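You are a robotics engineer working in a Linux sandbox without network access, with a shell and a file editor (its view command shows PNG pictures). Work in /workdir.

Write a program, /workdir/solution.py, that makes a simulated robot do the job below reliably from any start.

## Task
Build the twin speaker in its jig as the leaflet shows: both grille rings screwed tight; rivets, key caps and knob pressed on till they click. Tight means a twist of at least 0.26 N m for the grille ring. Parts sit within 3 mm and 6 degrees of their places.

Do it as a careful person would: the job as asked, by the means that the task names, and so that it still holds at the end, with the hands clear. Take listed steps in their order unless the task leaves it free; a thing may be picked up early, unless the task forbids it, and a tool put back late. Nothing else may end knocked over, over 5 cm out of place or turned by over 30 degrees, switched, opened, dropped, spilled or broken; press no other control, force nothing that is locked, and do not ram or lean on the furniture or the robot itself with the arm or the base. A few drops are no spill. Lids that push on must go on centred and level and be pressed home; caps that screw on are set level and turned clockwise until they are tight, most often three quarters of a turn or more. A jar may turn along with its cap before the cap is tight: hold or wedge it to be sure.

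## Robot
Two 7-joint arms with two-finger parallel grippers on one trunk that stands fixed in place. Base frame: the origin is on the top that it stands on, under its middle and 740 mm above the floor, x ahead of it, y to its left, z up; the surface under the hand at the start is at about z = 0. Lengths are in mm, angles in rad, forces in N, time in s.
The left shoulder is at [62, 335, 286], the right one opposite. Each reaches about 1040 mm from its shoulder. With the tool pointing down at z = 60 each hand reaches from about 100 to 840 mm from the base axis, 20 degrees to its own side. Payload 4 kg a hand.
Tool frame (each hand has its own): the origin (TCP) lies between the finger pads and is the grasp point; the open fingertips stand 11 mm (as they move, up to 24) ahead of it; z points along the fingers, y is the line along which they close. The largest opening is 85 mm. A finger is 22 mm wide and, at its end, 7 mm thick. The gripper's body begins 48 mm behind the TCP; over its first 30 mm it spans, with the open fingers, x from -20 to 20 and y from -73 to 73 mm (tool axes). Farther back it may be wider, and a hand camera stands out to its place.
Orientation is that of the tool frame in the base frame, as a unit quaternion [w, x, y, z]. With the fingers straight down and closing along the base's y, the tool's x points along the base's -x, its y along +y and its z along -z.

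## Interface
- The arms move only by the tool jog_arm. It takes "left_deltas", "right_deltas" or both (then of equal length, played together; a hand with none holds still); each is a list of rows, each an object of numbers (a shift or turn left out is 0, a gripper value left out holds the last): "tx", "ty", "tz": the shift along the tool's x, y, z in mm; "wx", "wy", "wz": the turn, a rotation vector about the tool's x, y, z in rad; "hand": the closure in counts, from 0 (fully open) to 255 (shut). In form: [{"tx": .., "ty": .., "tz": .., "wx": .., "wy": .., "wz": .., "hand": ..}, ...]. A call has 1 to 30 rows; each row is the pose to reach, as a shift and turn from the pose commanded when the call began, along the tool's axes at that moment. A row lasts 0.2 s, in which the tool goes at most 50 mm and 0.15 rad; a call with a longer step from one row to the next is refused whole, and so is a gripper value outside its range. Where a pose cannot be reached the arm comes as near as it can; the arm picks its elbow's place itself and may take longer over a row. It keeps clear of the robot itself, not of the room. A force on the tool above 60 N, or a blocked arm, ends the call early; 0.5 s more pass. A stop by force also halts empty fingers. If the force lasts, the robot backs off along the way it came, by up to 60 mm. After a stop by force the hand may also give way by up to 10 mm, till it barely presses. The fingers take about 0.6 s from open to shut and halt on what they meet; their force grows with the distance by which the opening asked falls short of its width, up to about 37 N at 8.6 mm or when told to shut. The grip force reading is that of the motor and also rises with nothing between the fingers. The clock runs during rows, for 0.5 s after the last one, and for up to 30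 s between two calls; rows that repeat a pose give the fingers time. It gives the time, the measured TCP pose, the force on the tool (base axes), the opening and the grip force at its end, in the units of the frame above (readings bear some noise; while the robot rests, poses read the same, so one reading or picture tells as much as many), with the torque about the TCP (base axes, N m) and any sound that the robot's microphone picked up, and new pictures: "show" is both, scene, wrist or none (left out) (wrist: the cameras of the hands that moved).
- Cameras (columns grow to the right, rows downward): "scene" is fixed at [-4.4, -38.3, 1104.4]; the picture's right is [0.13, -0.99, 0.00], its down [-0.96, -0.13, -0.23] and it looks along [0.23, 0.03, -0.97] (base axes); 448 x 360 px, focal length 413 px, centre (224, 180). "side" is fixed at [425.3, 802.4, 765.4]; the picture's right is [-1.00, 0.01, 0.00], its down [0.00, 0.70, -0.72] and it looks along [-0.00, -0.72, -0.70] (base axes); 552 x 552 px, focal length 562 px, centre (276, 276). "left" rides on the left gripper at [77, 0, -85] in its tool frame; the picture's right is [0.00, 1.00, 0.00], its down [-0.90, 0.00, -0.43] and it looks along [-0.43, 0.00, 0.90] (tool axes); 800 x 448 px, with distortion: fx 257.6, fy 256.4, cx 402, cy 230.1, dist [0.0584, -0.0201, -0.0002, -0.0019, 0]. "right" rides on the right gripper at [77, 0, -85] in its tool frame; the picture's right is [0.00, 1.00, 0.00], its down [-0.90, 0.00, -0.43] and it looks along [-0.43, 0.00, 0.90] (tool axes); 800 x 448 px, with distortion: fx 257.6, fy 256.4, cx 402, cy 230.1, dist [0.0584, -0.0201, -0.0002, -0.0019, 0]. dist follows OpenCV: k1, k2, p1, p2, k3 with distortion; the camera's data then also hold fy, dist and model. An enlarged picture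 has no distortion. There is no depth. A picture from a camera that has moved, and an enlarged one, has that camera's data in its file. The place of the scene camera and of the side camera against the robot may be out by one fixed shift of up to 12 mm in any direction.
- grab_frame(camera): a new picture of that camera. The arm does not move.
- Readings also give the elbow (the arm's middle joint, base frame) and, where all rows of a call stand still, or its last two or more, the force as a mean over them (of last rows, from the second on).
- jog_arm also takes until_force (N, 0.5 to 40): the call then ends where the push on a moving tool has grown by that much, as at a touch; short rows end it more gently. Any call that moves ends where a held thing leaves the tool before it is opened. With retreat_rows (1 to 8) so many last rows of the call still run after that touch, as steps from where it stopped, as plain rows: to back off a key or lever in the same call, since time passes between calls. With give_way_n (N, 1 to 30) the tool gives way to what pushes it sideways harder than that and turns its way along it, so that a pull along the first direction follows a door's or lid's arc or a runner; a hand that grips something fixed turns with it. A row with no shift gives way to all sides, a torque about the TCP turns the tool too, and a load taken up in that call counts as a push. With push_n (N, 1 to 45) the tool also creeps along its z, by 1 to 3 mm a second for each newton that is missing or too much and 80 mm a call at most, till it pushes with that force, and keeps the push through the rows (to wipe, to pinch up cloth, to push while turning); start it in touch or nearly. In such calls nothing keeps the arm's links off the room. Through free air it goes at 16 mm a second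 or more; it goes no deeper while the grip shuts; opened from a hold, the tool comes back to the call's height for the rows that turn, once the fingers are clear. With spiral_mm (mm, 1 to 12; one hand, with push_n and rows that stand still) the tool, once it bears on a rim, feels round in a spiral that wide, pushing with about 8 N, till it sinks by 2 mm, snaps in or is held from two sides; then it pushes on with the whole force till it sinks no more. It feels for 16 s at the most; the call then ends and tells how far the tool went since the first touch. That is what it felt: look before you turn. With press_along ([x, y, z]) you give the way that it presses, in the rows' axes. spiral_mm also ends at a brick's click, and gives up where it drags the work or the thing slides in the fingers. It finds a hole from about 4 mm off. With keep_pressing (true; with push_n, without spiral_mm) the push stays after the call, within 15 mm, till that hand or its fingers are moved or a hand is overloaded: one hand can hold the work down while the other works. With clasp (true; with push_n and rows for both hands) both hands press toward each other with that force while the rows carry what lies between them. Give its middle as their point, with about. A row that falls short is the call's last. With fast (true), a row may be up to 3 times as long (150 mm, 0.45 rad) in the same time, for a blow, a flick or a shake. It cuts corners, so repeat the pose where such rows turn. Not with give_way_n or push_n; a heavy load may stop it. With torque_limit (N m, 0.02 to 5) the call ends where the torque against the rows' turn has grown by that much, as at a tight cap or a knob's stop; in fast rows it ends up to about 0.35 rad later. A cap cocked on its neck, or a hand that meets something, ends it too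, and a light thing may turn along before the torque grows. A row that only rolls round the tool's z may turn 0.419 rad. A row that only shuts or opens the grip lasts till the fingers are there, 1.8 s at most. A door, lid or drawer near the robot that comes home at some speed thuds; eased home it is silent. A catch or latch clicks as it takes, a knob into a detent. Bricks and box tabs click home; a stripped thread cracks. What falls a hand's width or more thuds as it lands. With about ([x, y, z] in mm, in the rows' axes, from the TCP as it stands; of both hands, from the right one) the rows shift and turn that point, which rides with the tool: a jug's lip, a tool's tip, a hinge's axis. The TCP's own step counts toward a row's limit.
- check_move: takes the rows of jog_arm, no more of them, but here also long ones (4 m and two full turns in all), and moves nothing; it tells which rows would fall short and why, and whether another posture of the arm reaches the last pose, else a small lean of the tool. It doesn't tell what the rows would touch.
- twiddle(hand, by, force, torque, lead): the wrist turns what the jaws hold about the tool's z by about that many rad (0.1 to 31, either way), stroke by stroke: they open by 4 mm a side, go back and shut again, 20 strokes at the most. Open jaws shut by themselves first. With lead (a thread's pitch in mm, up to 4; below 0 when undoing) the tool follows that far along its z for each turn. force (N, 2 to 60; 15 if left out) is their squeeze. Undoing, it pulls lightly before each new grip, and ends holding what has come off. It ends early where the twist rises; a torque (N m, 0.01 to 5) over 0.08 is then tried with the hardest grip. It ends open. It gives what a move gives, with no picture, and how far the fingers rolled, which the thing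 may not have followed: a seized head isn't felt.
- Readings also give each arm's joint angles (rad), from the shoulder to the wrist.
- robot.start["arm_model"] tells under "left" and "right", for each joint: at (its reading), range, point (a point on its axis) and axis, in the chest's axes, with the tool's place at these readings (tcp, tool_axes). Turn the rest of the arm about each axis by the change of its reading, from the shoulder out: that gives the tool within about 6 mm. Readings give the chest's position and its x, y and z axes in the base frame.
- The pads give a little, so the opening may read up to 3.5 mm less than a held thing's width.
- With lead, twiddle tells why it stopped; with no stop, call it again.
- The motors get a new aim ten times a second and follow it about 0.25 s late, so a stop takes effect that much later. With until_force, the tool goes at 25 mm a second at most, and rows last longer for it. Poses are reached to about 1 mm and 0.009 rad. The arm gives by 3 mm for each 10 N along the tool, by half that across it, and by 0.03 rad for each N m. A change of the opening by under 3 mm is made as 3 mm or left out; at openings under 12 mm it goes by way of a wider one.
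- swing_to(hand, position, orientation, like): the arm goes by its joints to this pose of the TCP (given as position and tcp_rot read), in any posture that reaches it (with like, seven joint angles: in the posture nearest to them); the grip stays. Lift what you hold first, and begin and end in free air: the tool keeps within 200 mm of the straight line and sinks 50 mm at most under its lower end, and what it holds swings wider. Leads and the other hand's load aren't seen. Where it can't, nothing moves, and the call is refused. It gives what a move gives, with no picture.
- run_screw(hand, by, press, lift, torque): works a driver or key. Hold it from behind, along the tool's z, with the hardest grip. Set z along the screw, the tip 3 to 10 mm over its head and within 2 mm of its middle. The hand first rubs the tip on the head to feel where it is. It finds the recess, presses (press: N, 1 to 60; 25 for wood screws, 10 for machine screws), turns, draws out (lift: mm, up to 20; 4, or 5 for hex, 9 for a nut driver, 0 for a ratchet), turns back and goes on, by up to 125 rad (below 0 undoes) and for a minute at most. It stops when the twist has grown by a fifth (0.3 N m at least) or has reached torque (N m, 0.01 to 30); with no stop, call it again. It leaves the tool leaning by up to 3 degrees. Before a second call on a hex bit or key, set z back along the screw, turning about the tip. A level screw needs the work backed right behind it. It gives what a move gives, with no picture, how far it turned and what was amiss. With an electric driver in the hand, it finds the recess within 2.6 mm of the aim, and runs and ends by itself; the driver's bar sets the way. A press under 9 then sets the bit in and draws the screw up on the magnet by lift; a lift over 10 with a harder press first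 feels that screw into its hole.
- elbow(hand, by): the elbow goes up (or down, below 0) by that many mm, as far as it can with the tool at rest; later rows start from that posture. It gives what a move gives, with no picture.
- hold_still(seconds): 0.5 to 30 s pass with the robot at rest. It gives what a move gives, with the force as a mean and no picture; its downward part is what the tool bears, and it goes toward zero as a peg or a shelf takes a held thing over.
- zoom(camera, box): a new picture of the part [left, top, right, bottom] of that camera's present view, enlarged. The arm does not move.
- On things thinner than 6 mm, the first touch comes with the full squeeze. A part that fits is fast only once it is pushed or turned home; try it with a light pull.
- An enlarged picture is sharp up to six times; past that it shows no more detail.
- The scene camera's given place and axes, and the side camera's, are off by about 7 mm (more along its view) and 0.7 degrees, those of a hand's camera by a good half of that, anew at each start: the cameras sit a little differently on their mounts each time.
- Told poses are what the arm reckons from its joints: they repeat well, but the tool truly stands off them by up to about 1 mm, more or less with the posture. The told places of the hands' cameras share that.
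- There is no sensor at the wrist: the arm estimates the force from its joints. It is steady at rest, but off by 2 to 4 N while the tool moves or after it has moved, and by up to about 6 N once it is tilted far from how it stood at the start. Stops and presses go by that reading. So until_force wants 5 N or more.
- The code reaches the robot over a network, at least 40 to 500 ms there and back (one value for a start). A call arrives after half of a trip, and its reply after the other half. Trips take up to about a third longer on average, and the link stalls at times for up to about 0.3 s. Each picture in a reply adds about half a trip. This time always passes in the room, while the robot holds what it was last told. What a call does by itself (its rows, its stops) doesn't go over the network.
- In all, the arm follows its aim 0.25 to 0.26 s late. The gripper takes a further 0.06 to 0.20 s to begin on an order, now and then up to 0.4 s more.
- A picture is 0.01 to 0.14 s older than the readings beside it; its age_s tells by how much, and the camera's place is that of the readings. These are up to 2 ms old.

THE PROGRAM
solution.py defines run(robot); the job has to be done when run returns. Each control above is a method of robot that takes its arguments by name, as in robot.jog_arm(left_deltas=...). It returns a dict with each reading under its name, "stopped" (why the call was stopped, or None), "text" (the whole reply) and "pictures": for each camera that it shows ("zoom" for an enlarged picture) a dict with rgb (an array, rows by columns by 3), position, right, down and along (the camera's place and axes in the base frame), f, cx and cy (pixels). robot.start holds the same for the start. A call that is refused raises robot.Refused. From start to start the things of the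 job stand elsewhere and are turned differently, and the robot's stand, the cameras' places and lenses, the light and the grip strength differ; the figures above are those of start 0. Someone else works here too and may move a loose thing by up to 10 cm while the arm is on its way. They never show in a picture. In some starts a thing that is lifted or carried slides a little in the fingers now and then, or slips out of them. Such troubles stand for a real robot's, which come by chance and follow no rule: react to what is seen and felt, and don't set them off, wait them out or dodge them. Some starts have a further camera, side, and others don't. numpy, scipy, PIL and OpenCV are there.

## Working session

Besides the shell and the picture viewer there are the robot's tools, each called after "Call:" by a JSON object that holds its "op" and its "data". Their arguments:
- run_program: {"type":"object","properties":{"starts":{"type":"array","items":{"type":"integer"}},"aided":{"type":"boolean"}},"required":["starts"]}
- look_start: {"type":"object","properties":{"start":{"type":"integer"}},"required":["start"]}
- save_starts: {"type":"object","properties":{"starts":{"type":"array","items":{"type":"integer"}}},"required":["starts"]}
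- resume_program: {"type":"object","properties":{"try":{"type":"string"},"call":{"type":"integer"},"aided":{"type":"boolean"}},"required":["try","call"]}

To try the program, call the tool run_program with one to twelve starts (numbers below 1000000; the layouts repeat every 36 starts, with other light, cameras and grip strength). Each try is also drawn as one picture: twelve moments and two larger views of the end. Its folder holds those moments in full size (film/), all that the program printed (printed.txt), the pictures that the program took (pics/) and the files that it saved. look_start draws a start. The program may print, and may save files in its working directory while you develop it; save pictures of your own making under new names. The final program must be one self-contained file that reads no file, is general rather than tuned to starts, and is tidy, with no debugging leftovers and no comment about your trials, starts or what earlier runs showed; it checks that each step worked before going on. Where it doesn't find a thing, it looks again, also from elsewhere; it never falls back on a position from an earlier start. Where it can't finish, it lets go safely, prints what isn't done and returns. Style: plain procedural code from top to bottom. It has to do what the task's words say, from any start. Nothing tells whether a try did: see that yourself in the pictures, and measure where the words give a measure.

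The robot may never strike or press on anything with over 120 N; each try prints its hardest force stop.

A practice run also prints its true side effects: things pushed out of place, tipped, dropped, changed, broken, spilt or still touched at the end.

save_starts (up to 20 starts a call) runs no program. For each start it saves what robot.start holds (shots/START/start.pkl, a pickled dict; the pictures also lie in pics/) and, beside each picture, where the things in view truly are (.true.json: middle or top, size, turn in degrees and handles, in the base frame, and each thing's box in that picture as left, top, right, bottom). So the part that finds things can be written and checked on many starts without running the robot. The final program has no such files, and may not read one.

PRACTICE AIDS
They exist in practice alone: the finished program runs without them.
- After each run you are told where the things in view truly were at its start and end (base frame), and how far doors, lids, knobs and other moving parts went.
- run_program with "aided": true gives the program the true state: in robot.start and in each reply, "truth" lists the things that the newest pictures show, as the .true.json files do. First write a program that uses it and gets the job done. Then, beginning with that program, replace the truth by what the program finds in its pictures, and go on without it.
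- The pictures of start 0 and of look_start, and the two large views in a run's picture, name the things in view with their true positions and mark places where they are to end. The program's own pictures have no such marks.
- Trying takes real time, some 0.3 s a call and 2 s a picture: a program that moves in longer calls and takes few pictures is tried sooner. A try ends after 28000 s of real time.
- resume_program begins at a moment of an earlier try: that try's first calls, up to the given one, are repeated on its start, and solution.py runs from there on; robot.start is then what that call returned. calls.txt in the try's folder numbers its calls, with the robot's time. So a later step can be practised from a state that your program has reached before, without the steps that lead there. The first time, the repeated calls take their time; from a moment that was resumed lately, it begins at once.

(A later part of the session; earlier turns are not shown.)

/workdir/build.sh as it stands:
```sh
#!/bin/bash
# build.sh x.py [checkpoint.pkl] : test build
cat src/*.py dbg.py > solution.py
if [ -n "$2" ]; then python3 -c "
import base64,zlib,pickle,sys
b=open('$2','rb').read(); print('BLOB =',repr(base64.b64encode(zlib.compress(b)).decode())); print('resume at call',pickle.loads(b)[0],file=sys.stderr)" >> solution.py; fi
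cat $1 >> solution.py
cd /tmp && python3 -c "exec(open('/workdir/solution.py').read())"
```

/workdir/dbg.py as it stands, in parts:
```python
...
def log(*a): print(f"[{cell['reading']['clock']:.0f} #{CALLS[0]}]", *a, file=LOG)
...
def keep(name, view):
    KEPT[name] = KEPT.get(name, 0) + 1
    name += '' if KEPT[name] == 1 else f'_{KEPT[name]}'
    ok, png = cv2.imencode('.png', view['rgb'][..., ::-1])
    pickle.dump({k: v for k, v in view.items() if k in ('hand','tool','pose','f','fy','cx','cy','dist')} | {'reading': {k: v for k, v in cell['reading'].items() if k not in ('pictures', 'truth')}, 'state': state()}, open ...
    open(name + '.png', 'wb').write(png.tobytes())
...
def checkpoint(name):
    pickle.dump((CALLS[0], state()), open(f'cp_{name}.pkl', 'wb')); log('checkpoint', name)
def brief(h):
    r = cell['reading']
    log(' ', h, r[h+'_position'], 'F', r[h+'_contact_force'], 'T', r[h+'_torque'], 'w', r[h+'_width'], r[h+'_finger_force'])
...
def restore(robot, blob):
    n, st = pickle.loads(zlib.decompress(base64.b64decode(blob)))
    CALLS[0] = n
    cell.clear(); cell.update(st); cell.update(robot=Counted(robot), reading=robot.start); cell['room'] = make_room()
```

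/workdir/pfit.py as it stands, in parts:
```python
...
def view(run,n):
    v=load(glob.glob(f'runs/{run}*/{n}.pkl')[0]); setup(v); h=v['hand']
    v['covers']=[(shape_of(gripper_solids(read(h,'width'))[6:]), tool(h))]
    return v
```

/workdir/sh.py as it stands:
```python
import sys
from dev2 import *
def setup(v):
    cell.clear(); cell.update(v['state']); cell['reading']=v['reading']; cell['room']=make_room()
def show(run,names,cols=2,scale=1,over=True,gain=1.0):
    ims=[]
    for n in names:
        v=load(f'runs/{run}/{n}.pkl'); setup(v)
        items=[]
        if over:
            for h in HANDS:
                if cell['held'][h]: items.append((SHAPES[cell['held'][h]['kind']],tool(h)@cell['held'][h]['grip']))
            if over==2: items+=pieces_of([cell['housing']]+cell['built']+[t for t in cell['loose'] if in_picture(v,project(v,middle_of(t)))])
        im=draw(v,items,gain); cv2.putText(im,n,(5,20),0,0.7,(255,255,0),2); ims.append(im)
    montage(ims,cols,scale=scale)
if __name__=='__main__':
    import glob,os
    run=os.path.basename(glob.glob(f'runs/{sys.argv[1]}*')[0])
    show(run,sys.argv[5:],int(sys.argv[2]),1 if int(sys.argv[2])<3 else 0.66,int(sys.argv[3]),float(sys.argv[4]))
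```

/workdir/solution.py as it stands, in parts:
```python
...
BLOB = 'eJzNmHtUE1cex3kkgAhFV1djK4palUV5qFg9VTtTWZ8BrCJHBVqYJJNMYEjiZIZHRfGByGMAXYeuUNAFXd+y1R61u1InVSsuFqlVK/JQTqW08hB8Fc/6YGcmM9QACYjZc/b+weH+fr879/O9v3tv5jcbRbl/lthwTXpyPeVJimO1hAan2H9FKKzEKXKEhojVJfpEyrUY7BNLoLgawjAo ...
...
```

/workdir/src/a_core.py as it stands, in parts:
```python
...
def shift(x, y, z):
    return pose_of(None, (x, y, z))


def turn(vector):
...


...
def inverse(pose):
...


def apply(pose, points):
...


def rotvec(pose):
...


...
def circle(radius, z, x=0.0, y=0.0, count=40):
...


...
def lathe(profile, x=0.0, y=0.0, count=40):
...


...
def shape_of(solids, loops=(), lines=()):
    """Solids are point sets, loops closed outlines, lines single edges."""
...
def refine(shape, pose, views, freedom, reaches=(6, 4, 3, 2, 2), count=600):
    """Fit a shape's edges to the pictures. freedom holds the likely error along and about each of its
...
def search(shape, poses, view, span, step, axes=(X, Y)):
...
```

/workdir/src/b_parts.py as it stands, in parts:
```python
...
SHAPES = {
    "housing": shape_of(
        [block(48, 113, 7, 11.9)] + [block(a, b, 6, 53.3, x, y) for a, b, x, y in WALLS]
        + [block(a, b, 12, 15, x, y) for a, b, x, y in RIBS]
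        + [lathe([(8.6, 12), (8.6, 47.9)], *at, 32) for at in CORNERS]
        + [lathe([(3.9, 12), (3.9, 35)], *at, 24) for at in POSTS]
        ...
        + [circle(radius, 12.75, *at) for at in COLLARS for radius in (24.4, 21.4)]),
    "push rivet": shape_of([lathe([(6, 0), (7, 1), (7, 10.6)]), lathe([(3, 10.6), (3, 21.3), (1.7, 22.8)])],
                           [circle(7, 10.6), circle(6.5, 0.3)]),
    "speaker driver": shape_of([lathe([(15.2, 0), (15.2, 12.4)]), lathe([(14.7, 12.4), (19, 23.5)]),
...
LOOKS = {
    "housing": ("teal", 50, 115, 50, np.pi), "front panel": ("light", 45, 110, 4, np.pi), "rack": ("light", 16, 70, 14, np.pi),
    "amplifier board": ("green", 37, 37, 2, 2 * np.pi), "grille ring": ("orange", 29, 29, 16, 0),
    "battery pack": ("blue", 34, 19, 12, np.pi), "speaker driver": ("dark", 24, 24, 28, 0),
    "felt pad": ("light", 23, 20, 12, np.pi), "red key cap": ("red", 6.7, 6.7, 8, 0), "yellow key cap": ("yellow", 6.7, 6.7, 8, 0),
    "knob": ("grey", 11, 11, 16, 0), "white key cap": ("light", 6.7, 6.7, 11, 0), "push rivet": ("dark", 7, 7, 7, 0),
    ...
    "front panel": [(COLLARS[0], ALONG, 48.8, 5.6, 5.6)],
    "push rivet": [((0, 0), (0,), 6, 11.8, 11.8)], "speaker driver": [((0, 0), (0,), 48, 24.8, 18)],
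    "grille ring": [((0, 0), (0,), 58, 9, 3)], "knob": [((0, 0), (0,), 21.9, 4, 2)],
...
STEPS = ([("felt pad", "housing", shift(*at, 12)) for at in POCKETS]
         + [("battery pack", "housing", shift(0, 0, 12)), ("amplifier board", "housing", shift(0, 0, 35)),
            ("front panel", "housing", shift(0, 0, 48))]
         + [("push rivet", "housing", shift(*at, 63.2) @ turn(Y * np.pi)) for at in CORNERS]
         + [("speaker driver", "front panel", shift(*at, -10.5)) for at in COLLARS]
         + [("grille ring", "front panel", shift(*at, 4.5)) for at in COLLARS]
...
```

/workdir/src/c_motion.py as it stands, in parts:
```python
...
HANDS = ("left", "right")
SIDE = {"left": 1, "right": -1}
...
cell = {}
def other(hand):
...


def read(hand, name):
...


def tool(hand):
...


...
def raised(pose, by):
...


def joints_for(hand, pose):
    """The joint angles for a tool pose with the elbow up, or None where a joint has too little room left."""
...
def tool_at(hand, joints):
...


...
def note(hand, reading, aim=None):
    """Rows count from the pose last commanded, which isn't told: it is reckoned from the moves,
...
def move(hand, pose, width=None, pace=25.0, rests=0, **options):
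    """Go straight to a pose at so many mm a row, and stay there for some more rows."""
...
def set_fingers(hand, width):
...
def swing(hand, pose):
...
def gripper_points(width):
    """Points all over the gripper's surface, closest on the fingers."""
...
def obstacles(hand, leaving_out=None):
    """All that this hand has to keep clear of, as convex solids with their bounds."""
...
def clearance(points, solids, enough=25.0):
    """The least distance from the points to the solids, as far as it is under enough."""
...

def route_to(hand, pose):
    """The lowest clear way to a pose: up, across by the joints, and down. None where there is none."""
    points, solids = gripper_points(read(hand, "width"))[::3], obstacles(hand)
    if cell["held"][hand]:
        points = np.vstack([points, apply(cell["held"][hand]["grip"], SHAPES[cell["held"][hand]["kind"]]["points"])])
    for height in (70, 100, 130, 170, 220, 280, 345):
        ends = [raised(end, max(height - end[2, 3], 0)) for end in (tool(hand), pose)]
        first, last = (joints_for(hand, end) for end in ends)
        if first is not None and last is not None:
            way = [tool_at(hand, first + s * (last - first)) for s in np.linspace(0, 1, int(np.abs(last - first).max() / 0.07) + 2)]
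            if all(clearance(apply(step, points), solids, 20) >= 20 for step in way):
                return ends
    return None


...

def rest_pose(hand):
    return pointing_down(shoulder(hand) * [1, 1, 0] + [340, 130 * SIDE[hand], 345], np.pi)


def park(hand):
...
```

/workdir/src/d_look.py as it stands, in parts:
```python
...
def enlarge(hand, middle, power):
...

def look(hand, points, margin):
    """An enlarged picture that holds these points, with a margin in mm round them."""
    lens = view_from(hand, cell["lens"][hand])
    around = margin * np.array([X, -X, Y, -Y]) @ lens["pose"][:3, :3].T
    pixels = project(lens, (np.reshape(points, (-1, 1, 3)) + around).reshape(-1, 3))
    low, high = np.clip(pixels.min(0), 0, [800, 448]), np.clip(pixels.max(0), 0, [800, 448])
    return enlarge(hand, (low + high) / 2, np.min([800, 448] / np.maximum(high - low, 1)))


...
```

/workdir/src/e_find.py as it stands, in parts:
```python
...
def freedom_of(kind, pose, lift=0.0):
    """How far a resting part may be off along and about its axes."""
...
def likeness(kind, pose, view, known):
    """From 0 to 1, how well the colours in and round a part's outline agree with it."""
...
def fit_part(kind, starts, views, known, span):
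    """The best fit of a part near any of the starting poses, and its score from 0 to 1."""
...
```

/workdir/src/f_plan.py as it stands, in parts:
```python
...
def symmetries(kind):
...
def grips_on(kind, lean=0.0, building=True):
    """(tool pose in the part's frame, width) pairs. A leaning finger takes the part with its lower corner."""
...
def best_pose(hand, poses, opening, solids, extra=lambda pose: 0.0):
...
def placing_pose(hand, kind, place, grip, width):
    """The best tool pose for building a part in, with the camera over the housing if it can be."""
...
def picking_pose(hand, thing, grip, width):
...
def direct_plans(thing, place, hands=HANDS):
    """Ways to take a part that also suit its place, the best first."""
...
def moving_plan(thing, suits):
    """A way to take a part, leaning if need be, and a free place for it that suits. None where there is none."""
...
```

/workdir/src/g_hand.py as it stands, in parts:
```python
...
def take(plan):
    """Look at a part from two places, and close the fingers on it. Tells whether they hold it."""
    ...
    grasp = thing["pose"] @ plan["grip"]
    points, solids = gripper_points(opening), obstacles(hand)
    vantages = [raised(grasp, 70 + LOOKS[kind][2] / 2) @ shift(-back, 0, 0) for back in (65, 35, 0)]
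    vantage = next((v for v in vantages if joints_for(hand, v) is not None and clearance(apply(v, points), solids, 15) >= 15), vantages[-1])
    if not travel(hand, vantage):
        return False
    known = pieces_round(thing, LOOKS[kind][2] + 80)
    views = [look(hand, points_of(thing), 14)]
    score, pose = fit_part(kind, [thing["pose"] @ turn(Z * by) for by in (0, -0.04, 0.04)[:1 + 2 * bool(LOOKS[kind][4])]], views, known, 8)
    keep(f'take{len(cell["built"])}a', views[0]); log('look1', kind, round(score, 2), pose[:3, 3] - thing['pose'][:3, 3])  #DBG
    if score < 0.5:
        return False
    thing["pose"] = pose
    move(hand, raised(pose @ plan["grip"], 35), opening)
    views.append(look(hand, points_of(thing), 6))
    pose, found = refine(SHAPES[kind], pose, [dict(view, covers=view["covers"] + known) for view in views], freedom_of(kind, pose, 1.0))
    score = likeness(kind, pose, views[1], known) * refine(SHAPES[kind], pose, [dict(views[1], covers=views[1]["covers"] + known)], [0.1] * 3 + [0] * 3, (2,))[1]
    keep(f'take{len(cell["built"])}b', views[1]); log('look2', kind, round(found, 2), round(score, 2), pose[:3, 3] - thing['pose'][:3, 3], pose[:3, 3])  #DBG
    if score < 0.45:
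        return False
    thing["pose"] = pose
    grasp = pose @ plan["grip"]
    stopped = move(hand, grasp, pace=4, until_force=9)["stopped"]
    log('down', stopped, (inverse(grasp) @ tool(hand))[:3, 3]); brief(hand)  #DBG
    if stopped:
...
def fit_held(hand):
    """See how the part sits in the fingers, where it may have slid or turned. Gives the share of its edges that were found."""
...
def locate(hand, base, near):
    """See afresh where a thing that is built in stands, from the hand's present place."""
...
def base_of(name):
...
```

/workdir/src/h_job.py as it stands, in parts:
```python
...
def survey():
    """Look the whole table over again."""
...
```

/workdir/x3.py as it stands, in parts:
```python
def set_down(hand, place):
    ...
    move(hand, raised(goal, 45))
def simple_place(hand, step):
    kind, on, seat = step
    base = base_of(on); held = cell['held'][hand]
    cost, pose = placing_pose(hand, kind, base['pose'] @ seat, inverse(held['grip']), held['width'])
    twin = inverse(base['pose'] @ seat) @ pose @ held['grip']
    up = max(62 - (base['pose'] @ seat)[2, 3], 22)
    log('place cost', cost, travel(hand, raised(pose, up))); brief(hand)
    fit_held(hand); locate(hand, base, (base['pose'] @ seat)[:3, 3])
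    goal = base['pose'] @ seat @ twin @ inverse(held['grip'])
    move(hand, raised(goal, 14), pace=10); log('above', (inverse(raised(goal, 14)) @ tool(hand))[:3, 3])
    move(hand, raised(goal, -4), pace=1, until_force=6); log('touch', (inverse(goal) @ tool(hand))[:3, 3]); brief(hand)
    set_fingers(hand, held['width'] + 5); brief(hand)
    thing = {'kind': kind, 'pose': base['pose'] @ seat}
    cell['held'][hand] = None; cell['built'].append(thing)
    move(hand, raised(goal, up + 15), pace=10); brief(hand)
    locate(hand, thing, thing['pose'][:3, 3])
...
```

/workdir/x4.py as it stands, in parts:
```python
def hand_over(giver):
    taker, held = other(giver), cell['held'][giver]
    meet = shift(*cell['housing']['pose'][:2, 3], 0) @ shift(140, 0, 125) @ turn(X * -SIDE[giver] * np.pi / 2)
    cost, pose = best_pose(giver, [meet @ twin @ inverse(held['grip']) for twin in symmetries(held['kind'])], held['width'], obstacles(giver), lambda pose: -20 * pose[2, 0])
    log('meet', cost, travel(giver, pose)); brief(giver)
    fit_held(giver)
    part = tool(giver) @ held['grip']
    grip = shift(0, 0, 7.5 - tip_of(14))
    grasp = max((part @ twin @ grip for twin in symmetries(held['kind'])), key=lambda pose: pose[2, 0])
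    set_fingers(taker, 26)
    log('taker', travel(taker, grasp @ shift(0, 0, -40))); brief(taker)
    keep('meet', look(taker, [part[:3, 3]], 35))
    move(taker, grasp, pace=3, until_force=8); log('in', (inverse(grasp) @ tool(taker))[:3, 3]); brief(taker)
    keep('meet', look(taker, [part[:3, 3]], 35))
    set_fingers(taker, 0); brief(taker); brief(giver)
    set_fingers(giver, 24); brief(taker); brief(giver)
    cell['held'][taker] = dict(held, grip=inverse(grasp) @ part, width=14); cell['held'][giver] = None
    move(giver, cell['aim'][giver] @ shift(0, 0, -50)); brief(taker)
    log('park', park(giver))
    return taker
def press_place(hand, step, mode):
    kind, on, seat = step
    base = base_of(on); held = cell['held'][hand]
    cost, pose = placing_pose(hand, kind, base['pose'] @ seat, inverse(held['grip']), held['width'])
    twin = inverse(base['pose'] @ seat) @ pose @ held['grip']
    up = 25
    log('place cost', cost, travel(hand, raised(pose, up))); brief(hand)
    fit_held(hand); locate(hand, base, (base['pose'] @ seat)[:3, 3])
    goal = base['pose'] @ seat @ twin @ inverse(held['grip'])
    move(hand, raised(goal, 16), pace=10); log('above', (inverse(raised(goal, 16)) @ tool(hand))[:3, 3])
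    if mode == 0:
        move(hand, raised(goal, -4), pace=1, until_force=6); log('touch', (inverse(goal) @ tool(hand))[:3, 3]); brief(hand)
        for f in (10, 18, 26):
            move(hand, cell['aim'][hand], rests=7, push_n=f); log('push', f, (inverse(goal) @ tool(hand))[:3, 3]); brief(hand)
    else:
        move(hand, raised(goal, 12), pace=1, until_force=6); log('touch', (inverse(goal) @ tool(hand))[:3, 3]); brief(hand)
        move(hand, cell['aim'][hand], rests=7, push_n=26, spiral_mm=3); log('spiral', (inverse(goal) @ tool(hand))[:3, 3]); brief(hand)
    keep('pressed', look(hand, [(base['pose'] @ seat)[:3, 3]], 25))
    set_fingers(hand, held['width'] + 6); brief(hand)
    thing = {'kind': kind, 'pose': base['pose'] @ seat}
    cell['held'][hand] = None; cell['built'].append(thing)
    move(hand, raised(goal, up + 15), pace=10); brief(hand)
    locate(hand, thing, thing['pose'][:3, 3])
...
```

View /workdir/v/a.png

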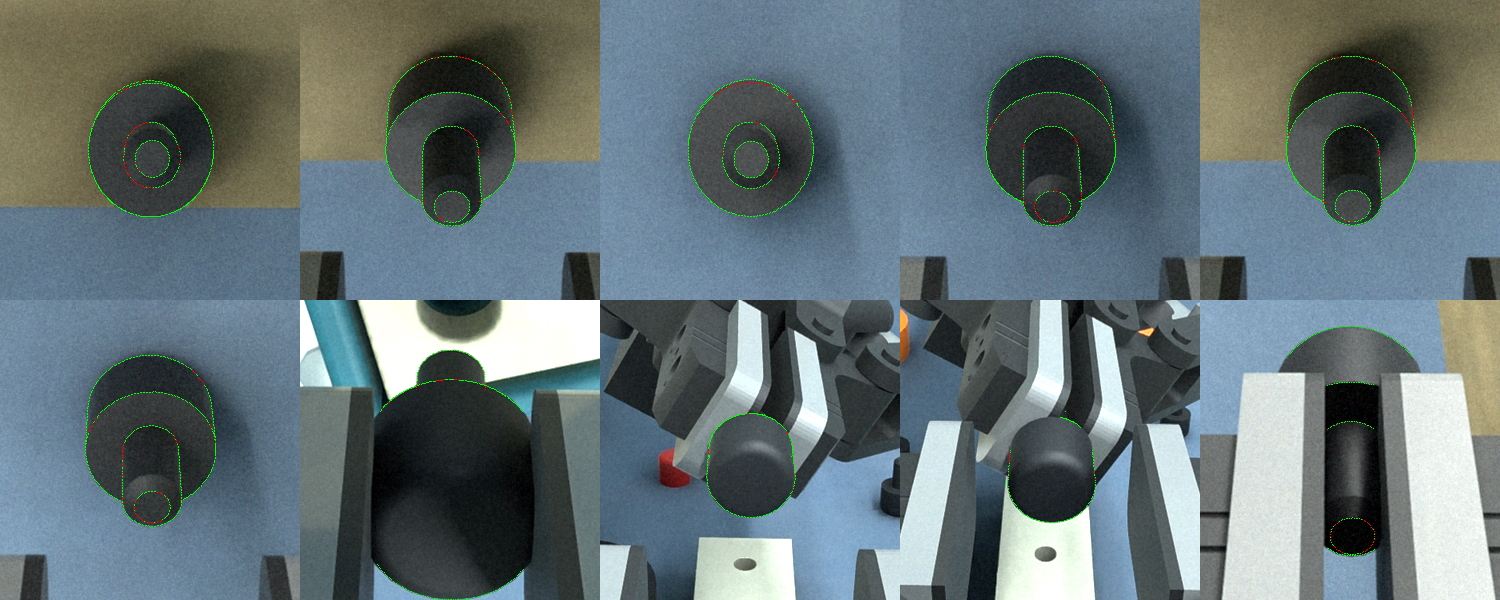

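```bash
cd /workdir && python3 - <<'EOF'
p='src/b_parts.py'; s=open(p).read()
s=s.replace('''shape_of([lathe([(6, 0), (7, 1), (7, 10.6)]), lathe([(3, 10.6), (3, 21.3), (1.7, 22.8)])],
                           [circle(7, 10.6), circle(6.5, 0.3)]),''','''shape_of([lathe([(5.2, 0), (6.5, 0.5), (7, 1.8), (7, 11)]), lathe([(3, 11), (3, 21.7), (1.8, 23)])],
                           [circle(7, 11)]),''')
s=s.replace("6, 11.8, 11.8)","6, 12.5, 12.5)").replace("shift(*at, 63.2)","shift(*at, 63.9)").replace('shift(0, 0, 48))]','shift(0, 0, 48.2))]')
open(p,'w').write(s)

p='src/d_look.py'; s=open(p).read()
s=s.replace('''    return enlarge(hand, (low + high) / 2, np.min([800, 448] / np.maximum(high - low, 1)))
''','''    view = enlarge(hand, (low + high) / 2, np.min([800, 448] / np.maximum(high - low, 1)))
    return reduced(view, 5 * np.linalg.norm(np.reshape(points, (-1, 3)).mean(0) - view["pose"][:3, 3]) / view["f"])
''')
s=s.replace('''def look(hand, points, margin):
    """An enlarged picture that holds these points, with a margin in mm round them."""''','''def reduced(view, scale):
    scale = min(round(16 * scale) / 16, 1)
    rgb = cv2.resize(view["rgb"], None, fx=scale, fy=scale, interpolation=cv2.INTER_AREA)
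    return dict(view, rgb=rgb, f=view["f"] * scale, fy=view["fy"] * scale, memo={},
                cx=(view["cx"] + 0.5) * scale - 0.5, cy=(view["cy"] + 0.5) * scale - 0.5)


def look(hand, points, margin):
    """An enlarged picture of these points, with a margin in mm round them, at five pixels to the mm at most."""''')
open(p,'w').write(s)

p='src/c_motion.py'; s=open(p).read()
a=s.index("def route_to"); b=s.index("def rest_pose")
s=s[:a]+'''def legs(hand, start, end):
    """The way between two poses as legs, each straight for the joints and hardly sagging. None if out of reach."""
    first, last = joints_for(hand, start), joints_for(hand, end)
    if first is None or last is None:
        return None
    way = [tool_at(hand, first + s * (last - first)) for s in np.linspace(0, 1, 2 * int(np.abs(last - first).max() / 0.14) + 3)]
    off = (start[:3, 3] + end[:3, 3]) / 2 - way[len(way) // 2][:3, 3]
    if off[2] < 20 and np.linalg.norm(off) < 140:
        return [way[:-1] + [end]]
    middle = shift(*off) @ way[len(way) // 2]
    if joints_for(hand, middle) is None:
        middle = raised(way[len(way) // 2], max(off[2], 0))
    halves = legs(hand, start, middle), legs(hand, middle, end)
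    return halves[0] + halves[1] if all(halves) else None


def route_to(hand, pose):
    """The lowest clear way to a pose: up, and across in legs to above it. None where there is none."""
    points, solids = gripper_points(read(hand, "width"))[::3], obstacles(hand)
    if cell["held"][hand]:
        points = np.vstack([points, apply(cell["held"][hand]["grip"], SHAPES[cell["held"][hand]["kind"]]["points"])])
    for room in (32, 20, 10):
        for height in (70, 100, 130, 170, 220, 280, 345):
            route = legs(hand, *(raised(end, max(height - end[2, 3], 0)) for end in (tool(hand), pose)))
            if route and all(clearance(apply(step, points), solids, room) >= room for leg in route for step in leg):
                return route
    return None


def travel(hand, pose):
    """Go to a pose by a clear way. Tells whether the hand got there."""
    route = route_to(hand, pose)
    if route is None:
        return False
    rise = route[0][0][2, 3] - tool(hand)[2, 3]
    if rise > 4 and move(hand, raised(tool(hand), rise))["stopped"]:
        return False
    try:
        if any(swing(hand, leg[-1])["stopped"] for leg in route):
            return False
    except cell["robot"].Refused:
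        return False
    if route[-1][-1][2, 3] > pose[2, 3]:
        move(hand, pose)
    return np.linalg.norm(tool(hand)[:3, 3] - pose[:3, 3]) < 4


'''+s[b:]
open(p,'w').write(s)

p='src/g_hand.py'; s=open(p).read()
s=s.replace("freedom_of(kind, pose, 1.0))","freedom_of(kind, pose, 1.0), (8, 6, 4, 3, 2, 2))")
open(p,'w').write(s)

s=open('x4.py').read()
s=s[:s.index('def press_place')]
s=s.replace("log('meet', cost, travel(giver, pose)); brief(giver)","assert travel(giver, pose)").replace("log('taker', travel(taker, grasp @ shift(0, 0, -40))); brief(taker)","assert travel(taker, grasp @ shift(0, 0, -50))").replace("    keep('meet', look(taker, [part[:3, 3]], 35))\n","").replace("7.5 - tip_of","8 - tip_of")
s+=open('x3.py').read().split('def simple_place')[0]
s+='''
def place(hand, step):
    kind, on, seat = step
    base = base_of(on); held = cell['held'][hand]
    cost, pose = placing_pose(hand, kind, base['pose'] @ seat, inverse(held['grip']), held['width'])
    twin = inverse(base['pose'] @ seat) @ pose @ held['grip']
    up = {'speaker driver': 35, 'grille ring': 32}.get(kind, 25)
    assert travel(hand, raised(pose, up))
    fit_held(hand); locate(hand, base, (base['pose'] @ seat)[:3, 3])
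    goal = base['pose'] @ seat @ twin @ inverse(held['grip'])
    move(hand, raised(goal, up - 8), pace=10)
    move(hand, raised(goal, -4), pace=1.2, until_force=6); log('touch', (inverse(goal) @ tool(hand))[:3, 3]); brief(hand)
    if kind == 'grille ring':
        checkpoint('ring')
        keep('ring', look(hand, [(base['pose'] @ seat)[:3, 3]], 45))
        for k in range(3):
            note(hand, cell['robot'].twiddle(hand=hand, by=9.0, force=40, torque=0.45, lead=3)); log('twiddle', (inverse(goal) @ tool(hand))[:3, 3], rotvec(inverse(goal) @ tool(hand))); brief(hand)
            keep('ring', look(hand, [(base['pose'] @ seat)[:3, 3]], 45))
            if k == 0 and 'tight' in cell['reading']['text']: break
    elif kind != 'speaker driver':
        for f in (12, 18, 24, 30):
            r = move(hand, cell['aim'][hand], rests=7, push_n=f); log('push', f, (inverse(goal) @ tool(hand))[:3, 3]); brief(hand)
            if r.get('heard'): break
    set_fingers(hand, held['width'] + 6); brief(hand)
    thing = {'kind': kind, 'pose': base['pose'] @ seat}
    cell['held'][hand] = None; cell['built'].append(thing)
    move(hand, raised(tool(hand), 40), pace=10); brief(hand)
    locate(hand, thing, thing['pose'][:3, 3])
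def do_step(step):
    where = base_of(step[1])['pose'] @ step[2]
    for attempt in range(4):
        things = [th for th in cell['loose'] if th['kind'] == step[0]]
        plans = []
        if step[0] == 'push rivet':
            for th in things:
                for hand in HANDS:
                    for lean in (0, 0.3, -0.3, 0.5, -0.5):
                        for grip, width in grips_on(step[0], lean):
                            cost, pose = picking_pose(hand, th, grip, width)
                            plans.append({"cost": cost + 20 * abs(lean), "hand": hand, "thing": th, "grip": inverse(th["pose"]) @ pose, "width": width})
        else:
            plans = [p for th in things for p in direct_plans(th, where)]
        if plans:
            plan = min(plans, key=lambda p: p['cost']); hand = plan['hand']; log('plan', hand, plan['cost']); park(other(hand))
            if take(plan):
                if step[0] == 'push rivet': hand = hand_over(hand)
                place(hand, step); checkpoint(len(cell['built'])); return True
            set_fingers(hand, 85); survey()
        else:
            plan = moving_plan(things[0], lambda th: direct_plans(th, where))
            log('moving', plan['hand'], plan['cost'], plan['grip'][:3, 2])
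            park(other(plan['hand']))
            if take(plan): set_down(plan['hand'], plan['place'])
            else: survey()
def run(robot):
    restore(robot, BLOB)
    for step in STEPS[len(cell['built']):]:
        if not do_step(step): return
'''
open('x5.py','w').write(s)
EOF
./build.sh x5.py runs/016_start0/cp_6.pkl
```

```text
resume at call 239
```

Call:
{"op": "resume_program", "data": {"try": "016_start0", "call": 239}}

```text
start 0: the program crashed; ended at 773 s after 112 calls; force stops 0; side effects: twin rivet3 is still touched; picture: runs/017_start0/film.png
truly, at the start (base frame, mm): battery pack middle [297.0, 313.0, 10.0], turned -171.0 degrees; felt pad middle [266.0, 193.0, 8.0], turned -100.0 degrees; felt pad middle [294.0, 420.0, 8.0], turned -179.0 degrees; amplifier board middle [450.0, 133.0, 15.0], turned -14.0 degrees; front panel middle [546.0, 370.0, 7.0], turned 32.0 degrees; speaker driver middle [417.0, -44.0, 17.0], turned -75.0 degrees; speaker driver middle [500.0, -112.0, 17.0], turned -98.0 degrees; grille ring middle [557.0, -287.0, 10.0], turned -39.0 degrees; grille ring middle [406.0, -303.0, 10.0], turned -127.0 degrees; push rivet middle [390.0, -213.0, 12.0], turned -45.0 degrees; push rivet middle [516.0, -182.0, 12.0], turned -54.0 degrees; push rivet middle [567.0, -392.0, 12.0], turned -92.0 degrees; push rivet middle [199.0, -321.0, 12.0], turned 57.0 degrees; red key cap middle [479.0, -234.0, 6.0], turned -27.0 degrees; white key cap middle [503.0, 59.0, 6.0], turned 39.0 degrees; yellow key cap middle [244.0, -188.0, 6.0], turned -67.0 degrees
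truly, at the end (base frame, mm): felt pad middle [311.0, 58.0, 20.0], turned 90.0 degrees; felt pad middle [311.0, -79.0, 20.0], turned 90.0 degrees; amplifier board middle [311.0, -11.0, 50.0], turned -90.0 degrees; front panel middle [310.0, -10.0, 55.0], turned 90.0 degrees; speaker driver middle [417.0, -44.0, 17.0], turned -75.0 degrees; speaker driver middle [500.0, -112.0, 17.0], turned -98.0 degrees; grille ring middle [557.0, -287.0, 10.0], turned -39.0 degrees; grille ring middle [406.0, -303.0, 10.0], turned -127.0 degrees; push rivet middle [274.0, -111.0, 53.0], turned 150.0 degrees; push rivet middle [516.0, -182.0, 12.0], turned -54.0 degrees; push rivet middle [275.0, 91.0, 53.0], turned -2.0 degrees; push rivet middle [198.0, -321.0, 104.0], turned 56.0 degrees; red key cap middle [479.0, -234.0, 6.0], turned -27.0 degrees; white key cap middle [503.0, 59.0, 6.0], turned 39.0 degrees; yellow key cap middle [244.0, -188.0, 6.0], turned -67.0 degrees; volume knob middle [282.0, -334.0, 9.0], turned 175.0 degrees
Traceback (most recent call last):
  File "solution.py", line 1255, in run
    if not do_step(step): return
           ~~~~~~~^^^^^^
  File "solution.py", line 1243, in do_step
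    if step[0] == 'push rivet': hand = hand_over(hand)
                                       ~~~~~~~~~^^^^^^
  File "solution.py", line 1175, in hand_over
    assert travel(giver, pose)
           ~~~~~~^^^^^^^^^^^^^
AssertionError
```

```bash
cd /workdir && cat runs/017_start0/log.txt | cut -c1-230; tail -5 runs/017_start0/calls.txt
```

```text
[518 #239] plan right 3.154226403715324
[526 #243] look1 push rivet 0.45 [-0.85 -1.81  0.  ]
[559 #262] survey [('rack', [450.0, -95.0, 8.0], 0.79), ('grille ring', [557.0, -287.0, 10.0], 0.99), ('grille ring', [407.0, -303.0, 10.0], 0.96), ('speaker driver', [417.0, -44.0, 16.0], 0.95), ('speaker driver', [501.0, -112.0,
[559 #262] plan right 2.871320550016266
[567 #264] look1 push rivet 0.7 [-0.39 -0.46  0.  ]
[569 #266] look2 push rivet 0.84 0.74 [-0.04 -0.33 -0.53] [ 562.95 -389.15   -0.53]
[572 #267] down None [-0.05 -0.25  0.4 ]
[572 #267]   right [562.9, -388.9, 35.9] F [-1.2, 0.1, 1.5] T [-0.05, -0.09, 0.19] w 18.4 0.1
[574 #268]   right [563.1, -388.8, 36.7] F [-2.2, 0.1, 1.2] T [0.02, -0.41, 0.25] w 6.0 35.1
[575 #269]   right [562.9, -389.4, 66.3] F [-0.5, -0.2, 1.3] T [0.0, -0.23, 0.0] w 6.0 35.5
[590 #275] held 1.0 [-0.26  0.02  0.52] [ 0.18  0.62 -0.32]
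[609 #281] in [ 0.03 -0.52  0.04]
[609 #281]   left [450.4, 6.9, 125.3] F [1.0, -1.2, -1.8] T [-0.57, -0.21, 0.07] w 26.0 0.0
[610 #282]   left [449.9, 6.9, 125.2] F [-0.3, -1.8, -1.8] T [-0.55, -0.11, 0.06] w 13.6 36.5
[610 #282]   right [449.6, -46.2, 125.0] F [0.9, -3.5, -1.2] T [0.09, -0.2, 0.27] w 5.6 35.2
[611 #283]   left [450.4, 6.9, 125.2] F [0.7, -2.8, -2.8] T [-0.81, -0.12, 0.11] w 13.6 36.3
[611 #283]   right [449.5, -46.2, 124.9] F [0.1, -4.2, -1.1] T [0.02, -0.33, 0.37] w 24.0 0.2
[613 #284]   left [450.2, 6.9, 125.2] F [0.9, -2.7, -2.9] T [-0.81, -0.12, 0.07] w 13.6 37.2
[624 #287] park True
[638 #292] held 0.85 [-0.57  0.09  0.57] [ 3.56 10.27  0.05]
[638 #293] locate housing 1.0 [0.57 0.11 0.48] [ 0.04  0.01 -3.53] [310.38 -10.13   0.12]
[640 #295]    >> jog_arm ['stopped in row 17 (left hand): UNTIL'] 
[644 #295] touch [-0.33 -0.25 -0.83]
[644 #295]   left [275.4, 90.8, 81.8] F [-0.3, 1.5, 0.4] T [-0.37, -0.13, -0.05] w 13.6 37.2
[644 #296]    >> jog_arm ['heard: snap'] {'heard': 'snap'}
[646 #296] push 12 [-0.41  0.13  0.57]
[646 #296]   left [275.0, 90.8, 80.4] F [-2.5, 3.9, 12.3] T [-0.54, -0.18, -0.14] w 13.6 37.1
[649 #297]   left [274.9, 90.8, 80.5] F [-0.2, 2.1, 0.8] T [-0.56, -0.23, -0.14] w 20.1 0.0
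[650 #298]   left [275.8, 90.6, 117.1] F [-2.1, 1.9, 1.9] T [-0.37, -0.25, -0.05] w 20.1 0.0
[650 #299] locate push rivet 0.87 [-0.23 -0.08  0.08] [ 0. -0.  0.] [275.11  91.06  63.94]
[650 #299] checkpoint 7
[650 #299] plan right 3.30238647374575
[660 #303] look1 push rivet 0.84 [-0.93 -0.9   0.  ]
[662 #305] look2 push rivet 0.91 0.83 [ 0.04 -0.05  0.39] [ 389.2  -213.15    0.39]
[665 #306] down None [-0.07 -0.49  0.03]
[665 #306]   right [389.0, -212.7, 37.2] F [0.0, -1.2, 2.8] T [0.23, -0.1, 0.23] w 18.0 0.1
[666 #307]   right [388.9, -212.8, 37.0] F [0.1, -1.3, 3.0] T [0.2, -0.09, 0.29] w 6.0 35.1
[668 #308]   right [388.9, -213.4, 67.5] F [0.4, -1.2, 0.7] T [0.21, -0.14, -0.06] w 6.0 35.0
[681 #313] held 1.0 [-0.31 -0.01  0.25] [ 0.26 -0.68  0.34]
[700 #319] in [ 0.31 -0.74 -0.56]
[700 #319]   left [450.8, 7.1, 125.0] F [2.2, 0.8, -2.8] T [-0.71, -0.18, -0.22] w 26.0 0.1
[701 #320]   left [450.1, 6.9, 124.8] F [0.4, -0.1, -1.6] T [-0.55, -0.28, 0.14] w 13.6 36.8
[701 #320]   right [450.5, -47.1, 124.8] F [1.3, -2.2, -2.3] T [0.27, -0.2, 0.61] w 6.0 34.9
[702 #321]   left [450.1, 6.8, 124.6] F [0.8, -0.1, -1.8] T [-0.58, -0.27, 0.15] w 13.6 37.0
[702 #321]   right [450.4, -47.0, 124.8] F [0.9, -2.1, -2.1] T [0.28, -0.2, 0.56] w 24.0 0.1
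[704 #322]   left [450.1, 6.7, 124.7] F [0.8, -0.1, -1.8] T [-0.58, -0.28, 0.14] w 13.6 36.1
[713 #325] park True
[735 #331] held 0.79 [-1.1   0.09  1.63] [ 1.    5.87 -0.64]
[735 #332] locate housing 1.0 [ 0.26 -0.02  0.11] [0.   0.01 1.86] [310.64 -10.16   0.23]
[738 #334]    >> jog_arm ['stopped in row 14 (left hand): UNTIL'] 
[741 #334] touch [-0.   -0.41 -4.37]
[741 #334]   left [274.5, -109.8, 86.5] F [-0.6, 2.4, 2.3] T [-0.64, -0.14, 0.02] w 13.6 36.7
[744 #335] push 12 [-0.76  0.63 -0.06]
[744 #335]   left [275.0, -111.0, 82.2] F [-1.6, 3.0, 11.2] T [-0.24, -0.18, 0.01] w 13.6 36.5
[744 #336]    >> jog_arm ['heard: snap'] {'heard': 'snap'}
[746 #336] push 18 [-0.81  0.54  0.84]
[746 #336]   left [274.9, -111.0, 81.3] F [-1.5, 5.4, 18.0] T [-0.21, -0.02, -0.07] w 13.6 36.7
[748 #337]   left [274.8, -110.8, 81.2] F [0.7, 1.8, 0.2] T [-0.28, -0.04, -0.18] w 20.1 0.0
[750 #338]   left [275.0, -110.1, 112.4] F [-1.6, -1.0, 0.4] T [0.01, -0.2, -0.19] w 20.1 0.2
[750 #339] locate push rivet 0.85 [-0.27 -0.33 -0.04] [ 0.   -0.    0.01] [ 274.59 -111.47   64.16]
[750 #339] checkpoint 8
[750 #339] plan right 13.717330156410483
[763 #344] look1 push rivet 0.78 [-1.8   0.05  0.  ]
[765 #346] look2 push rivet 0.88 0.81 [ 0.26 -0.07  0.47] [ 198.14 -320.73    0.47]
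[768 #347] down None [0.44 0.3  0.16]
[768 #347]   right [210.7, -324.4, 37.6] F [-1.3, -2.0, 2.3] T [0.22, -0.4, 0.16] w 18.0 0.1
[770 #348]   right [210.7, -324.4, 37.7] F [-1.4, -2.0, 2.3] T [0.21, -0.39, 0.17] w 6.0 35.3
[772 #349]   right [210.3, -324.3, 68.0] F [-0.7, -1.0, 2.1] T [0.08, -0.31, -0.21] w 6.0 35.3
[773 #351] REFUSED swing_to it found no way there; nothing moved
346 765.6 s zoom
347 768.5 s jog_arm
348 769.9 s jog_arm
349 771.5 s jog_arm
350 772.9 s jog_arm
```

```bash
cd /workdir && cat > t15.py <<'EOF'
from pfit import *
v=view('017','take8b'); hand='right'
start=raised(tool(hand),-5)
th=min((t for t in cell['loose'] if t['kind']=='push rivet'),key=lambda t:np.linalg.norm(t['pose'][:2,3]-v['tool'][:2,3]))
cell['loose'].remove(th) if 0 else None
grip=inverse(raised(tool(hand),-35))@th['pose']
cell['loose']=[t for t in cell['loose'] if t is not th]
meet = shift(*cell['housing']['pose'][:2, 3], 0) @ shift(140, 0, 125) @ turn(X * -SIDE[hand] * np.pi / 2)
cost, pose = best_pose(hand, [meet @ twin @ inverse(grip) for twin in symmetries('push rivet')], 6, obstacles(hand), lambda pose: -20 * pose[2, 0])
print(cost,pose); print(read(hand,'joint angles'))
r=route_to(hand,pose)
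for leg in r:
    print(joints_for(hand,leg[0]),joints_for(hand,leg[-1]))
    print(np.array([p[:3,3] for p in leg[::3]]).T)
EOF
python3 t15.py; python3 sh.py 017 3 2 1.5 take6a take6a_2 take7a held7_2 take8a take8b
```

```text
-12.220569606826993 [[  0.23   0.97  -0.13 453.99]
 [  0.48   0.     0.87 -47.46]
 [  0.85  -0.26  -0.47 137.02]
 [  0.     0.     0.     1.  ]]
[-0.112, 0.539, 0.007, 2.342, -0.106, 0.764, -0.049]
[-0.11  0.37  0.    2.29 -0.09  0.99 -0.08] [ 0.03  0.83  0.    1.91 -1.26  1.17  2.41]
[[ 209.9   222.65  236.92  252.72  270.01  288.75  308.9   330.37  353.08  376.92  401.77  427.51  453.99]
 [-324.   -297.88 -271.63 -245.48 -219.63 -194.29 -169.67 -145.96 -123.35 -102.04  -82.18  -63.94  -47.46]
 [ 130.    127.89  126.47  125.7   125.53  125.91  126.77  128.03  129.6   131.39  133.29  135.2   137.02]]
```

View /workdir/v/a.png

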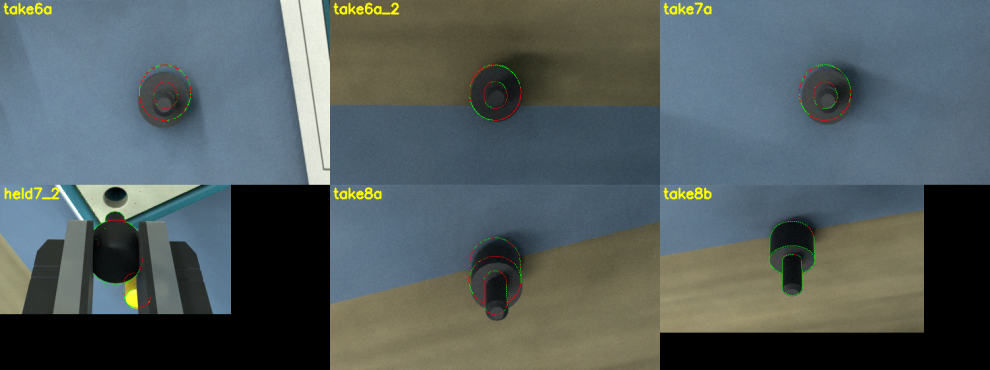

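```bash
cd /workdir && python3 - <<'EOF'
p='src/c_motion.py'; s=open(p).read()
s=s.replace('''    try:
        if any(swing(hand, leg[-1])["stopped"] for leg in route):
            return False
    except cell["robot"].Refused:
        return False
''','''    if not all(follow(hand, leg) for leg in route):
        return False
''')
s=s.replace('''def travel(hand, pose):''','''def follow(hand, leg):
    """Swing along a leg. While the robot refuses that, as it may close to its own base, jog some of the way."""
    for pose in leg[3:-1:3] + leg[-1:]:
        try:
            return not swing(hand, leg[-1])["stopped"]
        except cell["robot"].Refused:
            if move(hand, pose)["stopped"]:
                return False
    return True


def travel(hand, pose):''')
open(p,'w').write(s)
p='src/g_hand.py'; s=open(p).read()
s=s.replace('''    score, pose = fit_part(kind, [thing["pose"] @ turn(Z * by) for by in (0, -0.04, 0.04)[:1 + 2 * bool(LOOKS[kind][4])]], views, known, 8)
''','''    first = dict(views[0], covers=views[0]["covers"] + known)
    pose = search(SHAPES[kind], [thing["pose"] @ turn(Z * by) for by in (0, -0.04, 0.04)[:1 + 2 * bool(LOOKS[kind][4])]], first, 8, 0.6)
    pose, score = refine(SHAPES[kind], pose, [first], freedom_of(kind, pose))
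''')
s=s.replace('score = likeness(kind, pose, views[1], known) * refine','score = refine')
open(p,'w').write(s)
EOF
./build.sh x5.py runs/017_start0/cp_8.pkl
```

```text
resume at call 339
```

Call:
{"op": "resume_program", "data": {"try": "017_start0", "call": 339}}

```text
start 0: the program ran to its end; ended at 1359 s after 259 calls; force stops 0; side effects: none; picture: runs/018_start0/film.png
truly, at the start (base frame, mm): battery pack middle [297.0, 313.0, 10.0], turned -171.0 degrees; felt pad middle [266.0, 193.0, 8.0], turned -100.0 degrees; felt pad middle [294.0, 420.0, 8.0], turned -179.0 degrees; amplifier board middle [450.0, 133.0, 15.0], turned -14.0 degrees; front panel middle [546.0, 370.0, 7.0], turned 32.0 degrees; speaker driver middle [417.0, -44.0, 17.0], turned -75.0 degrees; speaker driver middle [500.0, -112.0, 17.0], turned -98.0 degrees; grille ring middle [557.0, -287.0, 10.0], turned -39.0 degrees; grille ring middle [406.0, -303.0, 10.0], turned -127.0 degrees; push rivet middle [390.0, -213.0, 12.0], turned -45.0 degrees; push rivet middle [516.0, -182.0, 12.0], turned -54.0 degrees; push rivet middle [567.0, -392.0, 12.0], turned -92.0 degrees; push rivet middle [199.0, -321.0, 12.0], turned 57.0 degrees; red key cap middle [479.0, -234.0, 6.0], turned -27.0 degrees; white key cap middle [503.0, 59.0, 6.0], turned 39.0 degrees; yellow key cap middle [244.0, -188.0, 6.0], turned -67.0 degrees
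truly, at the end (base frame, mm): felt pad middle [310.0, 58.0, 20.0], turned 90.0 degrees; amplifier board middle [309.0, -9.0, 50.0], turned -90.0 degrees; front panel middle [310.0, -9.0, 55.0], turned 90.0 degrees; speaker driver middle [310.0, 58.0, 53.0], turned -120.0 degrees; speaker driver middle [310.0, -75.0, 54.0], turned 19.0 degrees; grille ring middle [310.0, -75.0, 68.0], turned 80.0 degrees; grille ring middle [310.0, 57.0, 64.0], turned -54.0 degrees; push rivet middle [274.0, -110.0, 53.0], turned -178.0 degrees; push rivet middle [516.0, -182.0, 12.0], turned -54.0 degrees; push rivet middle [274.0, 92.0, 53.0], turned -5.0 degrees; push rivet middle [346.0, -111.0, 53.0], turned 33.0 degrees; red key cap middle [293.0, 9.0, 62.0], turned 39.0 degrees; white key cap middle [293.0, -9.0, 62.0], turned 69.0 degrees; yellow key cap middle [293.0, -27.0, 62.0], turned -32.0 degrees; volume knob middle [328.0, -8.0, 69.0], turned 109.0 degrees; speaker shell middle [310.0, -10.0, 31.0], turned -90.0 degrees
```

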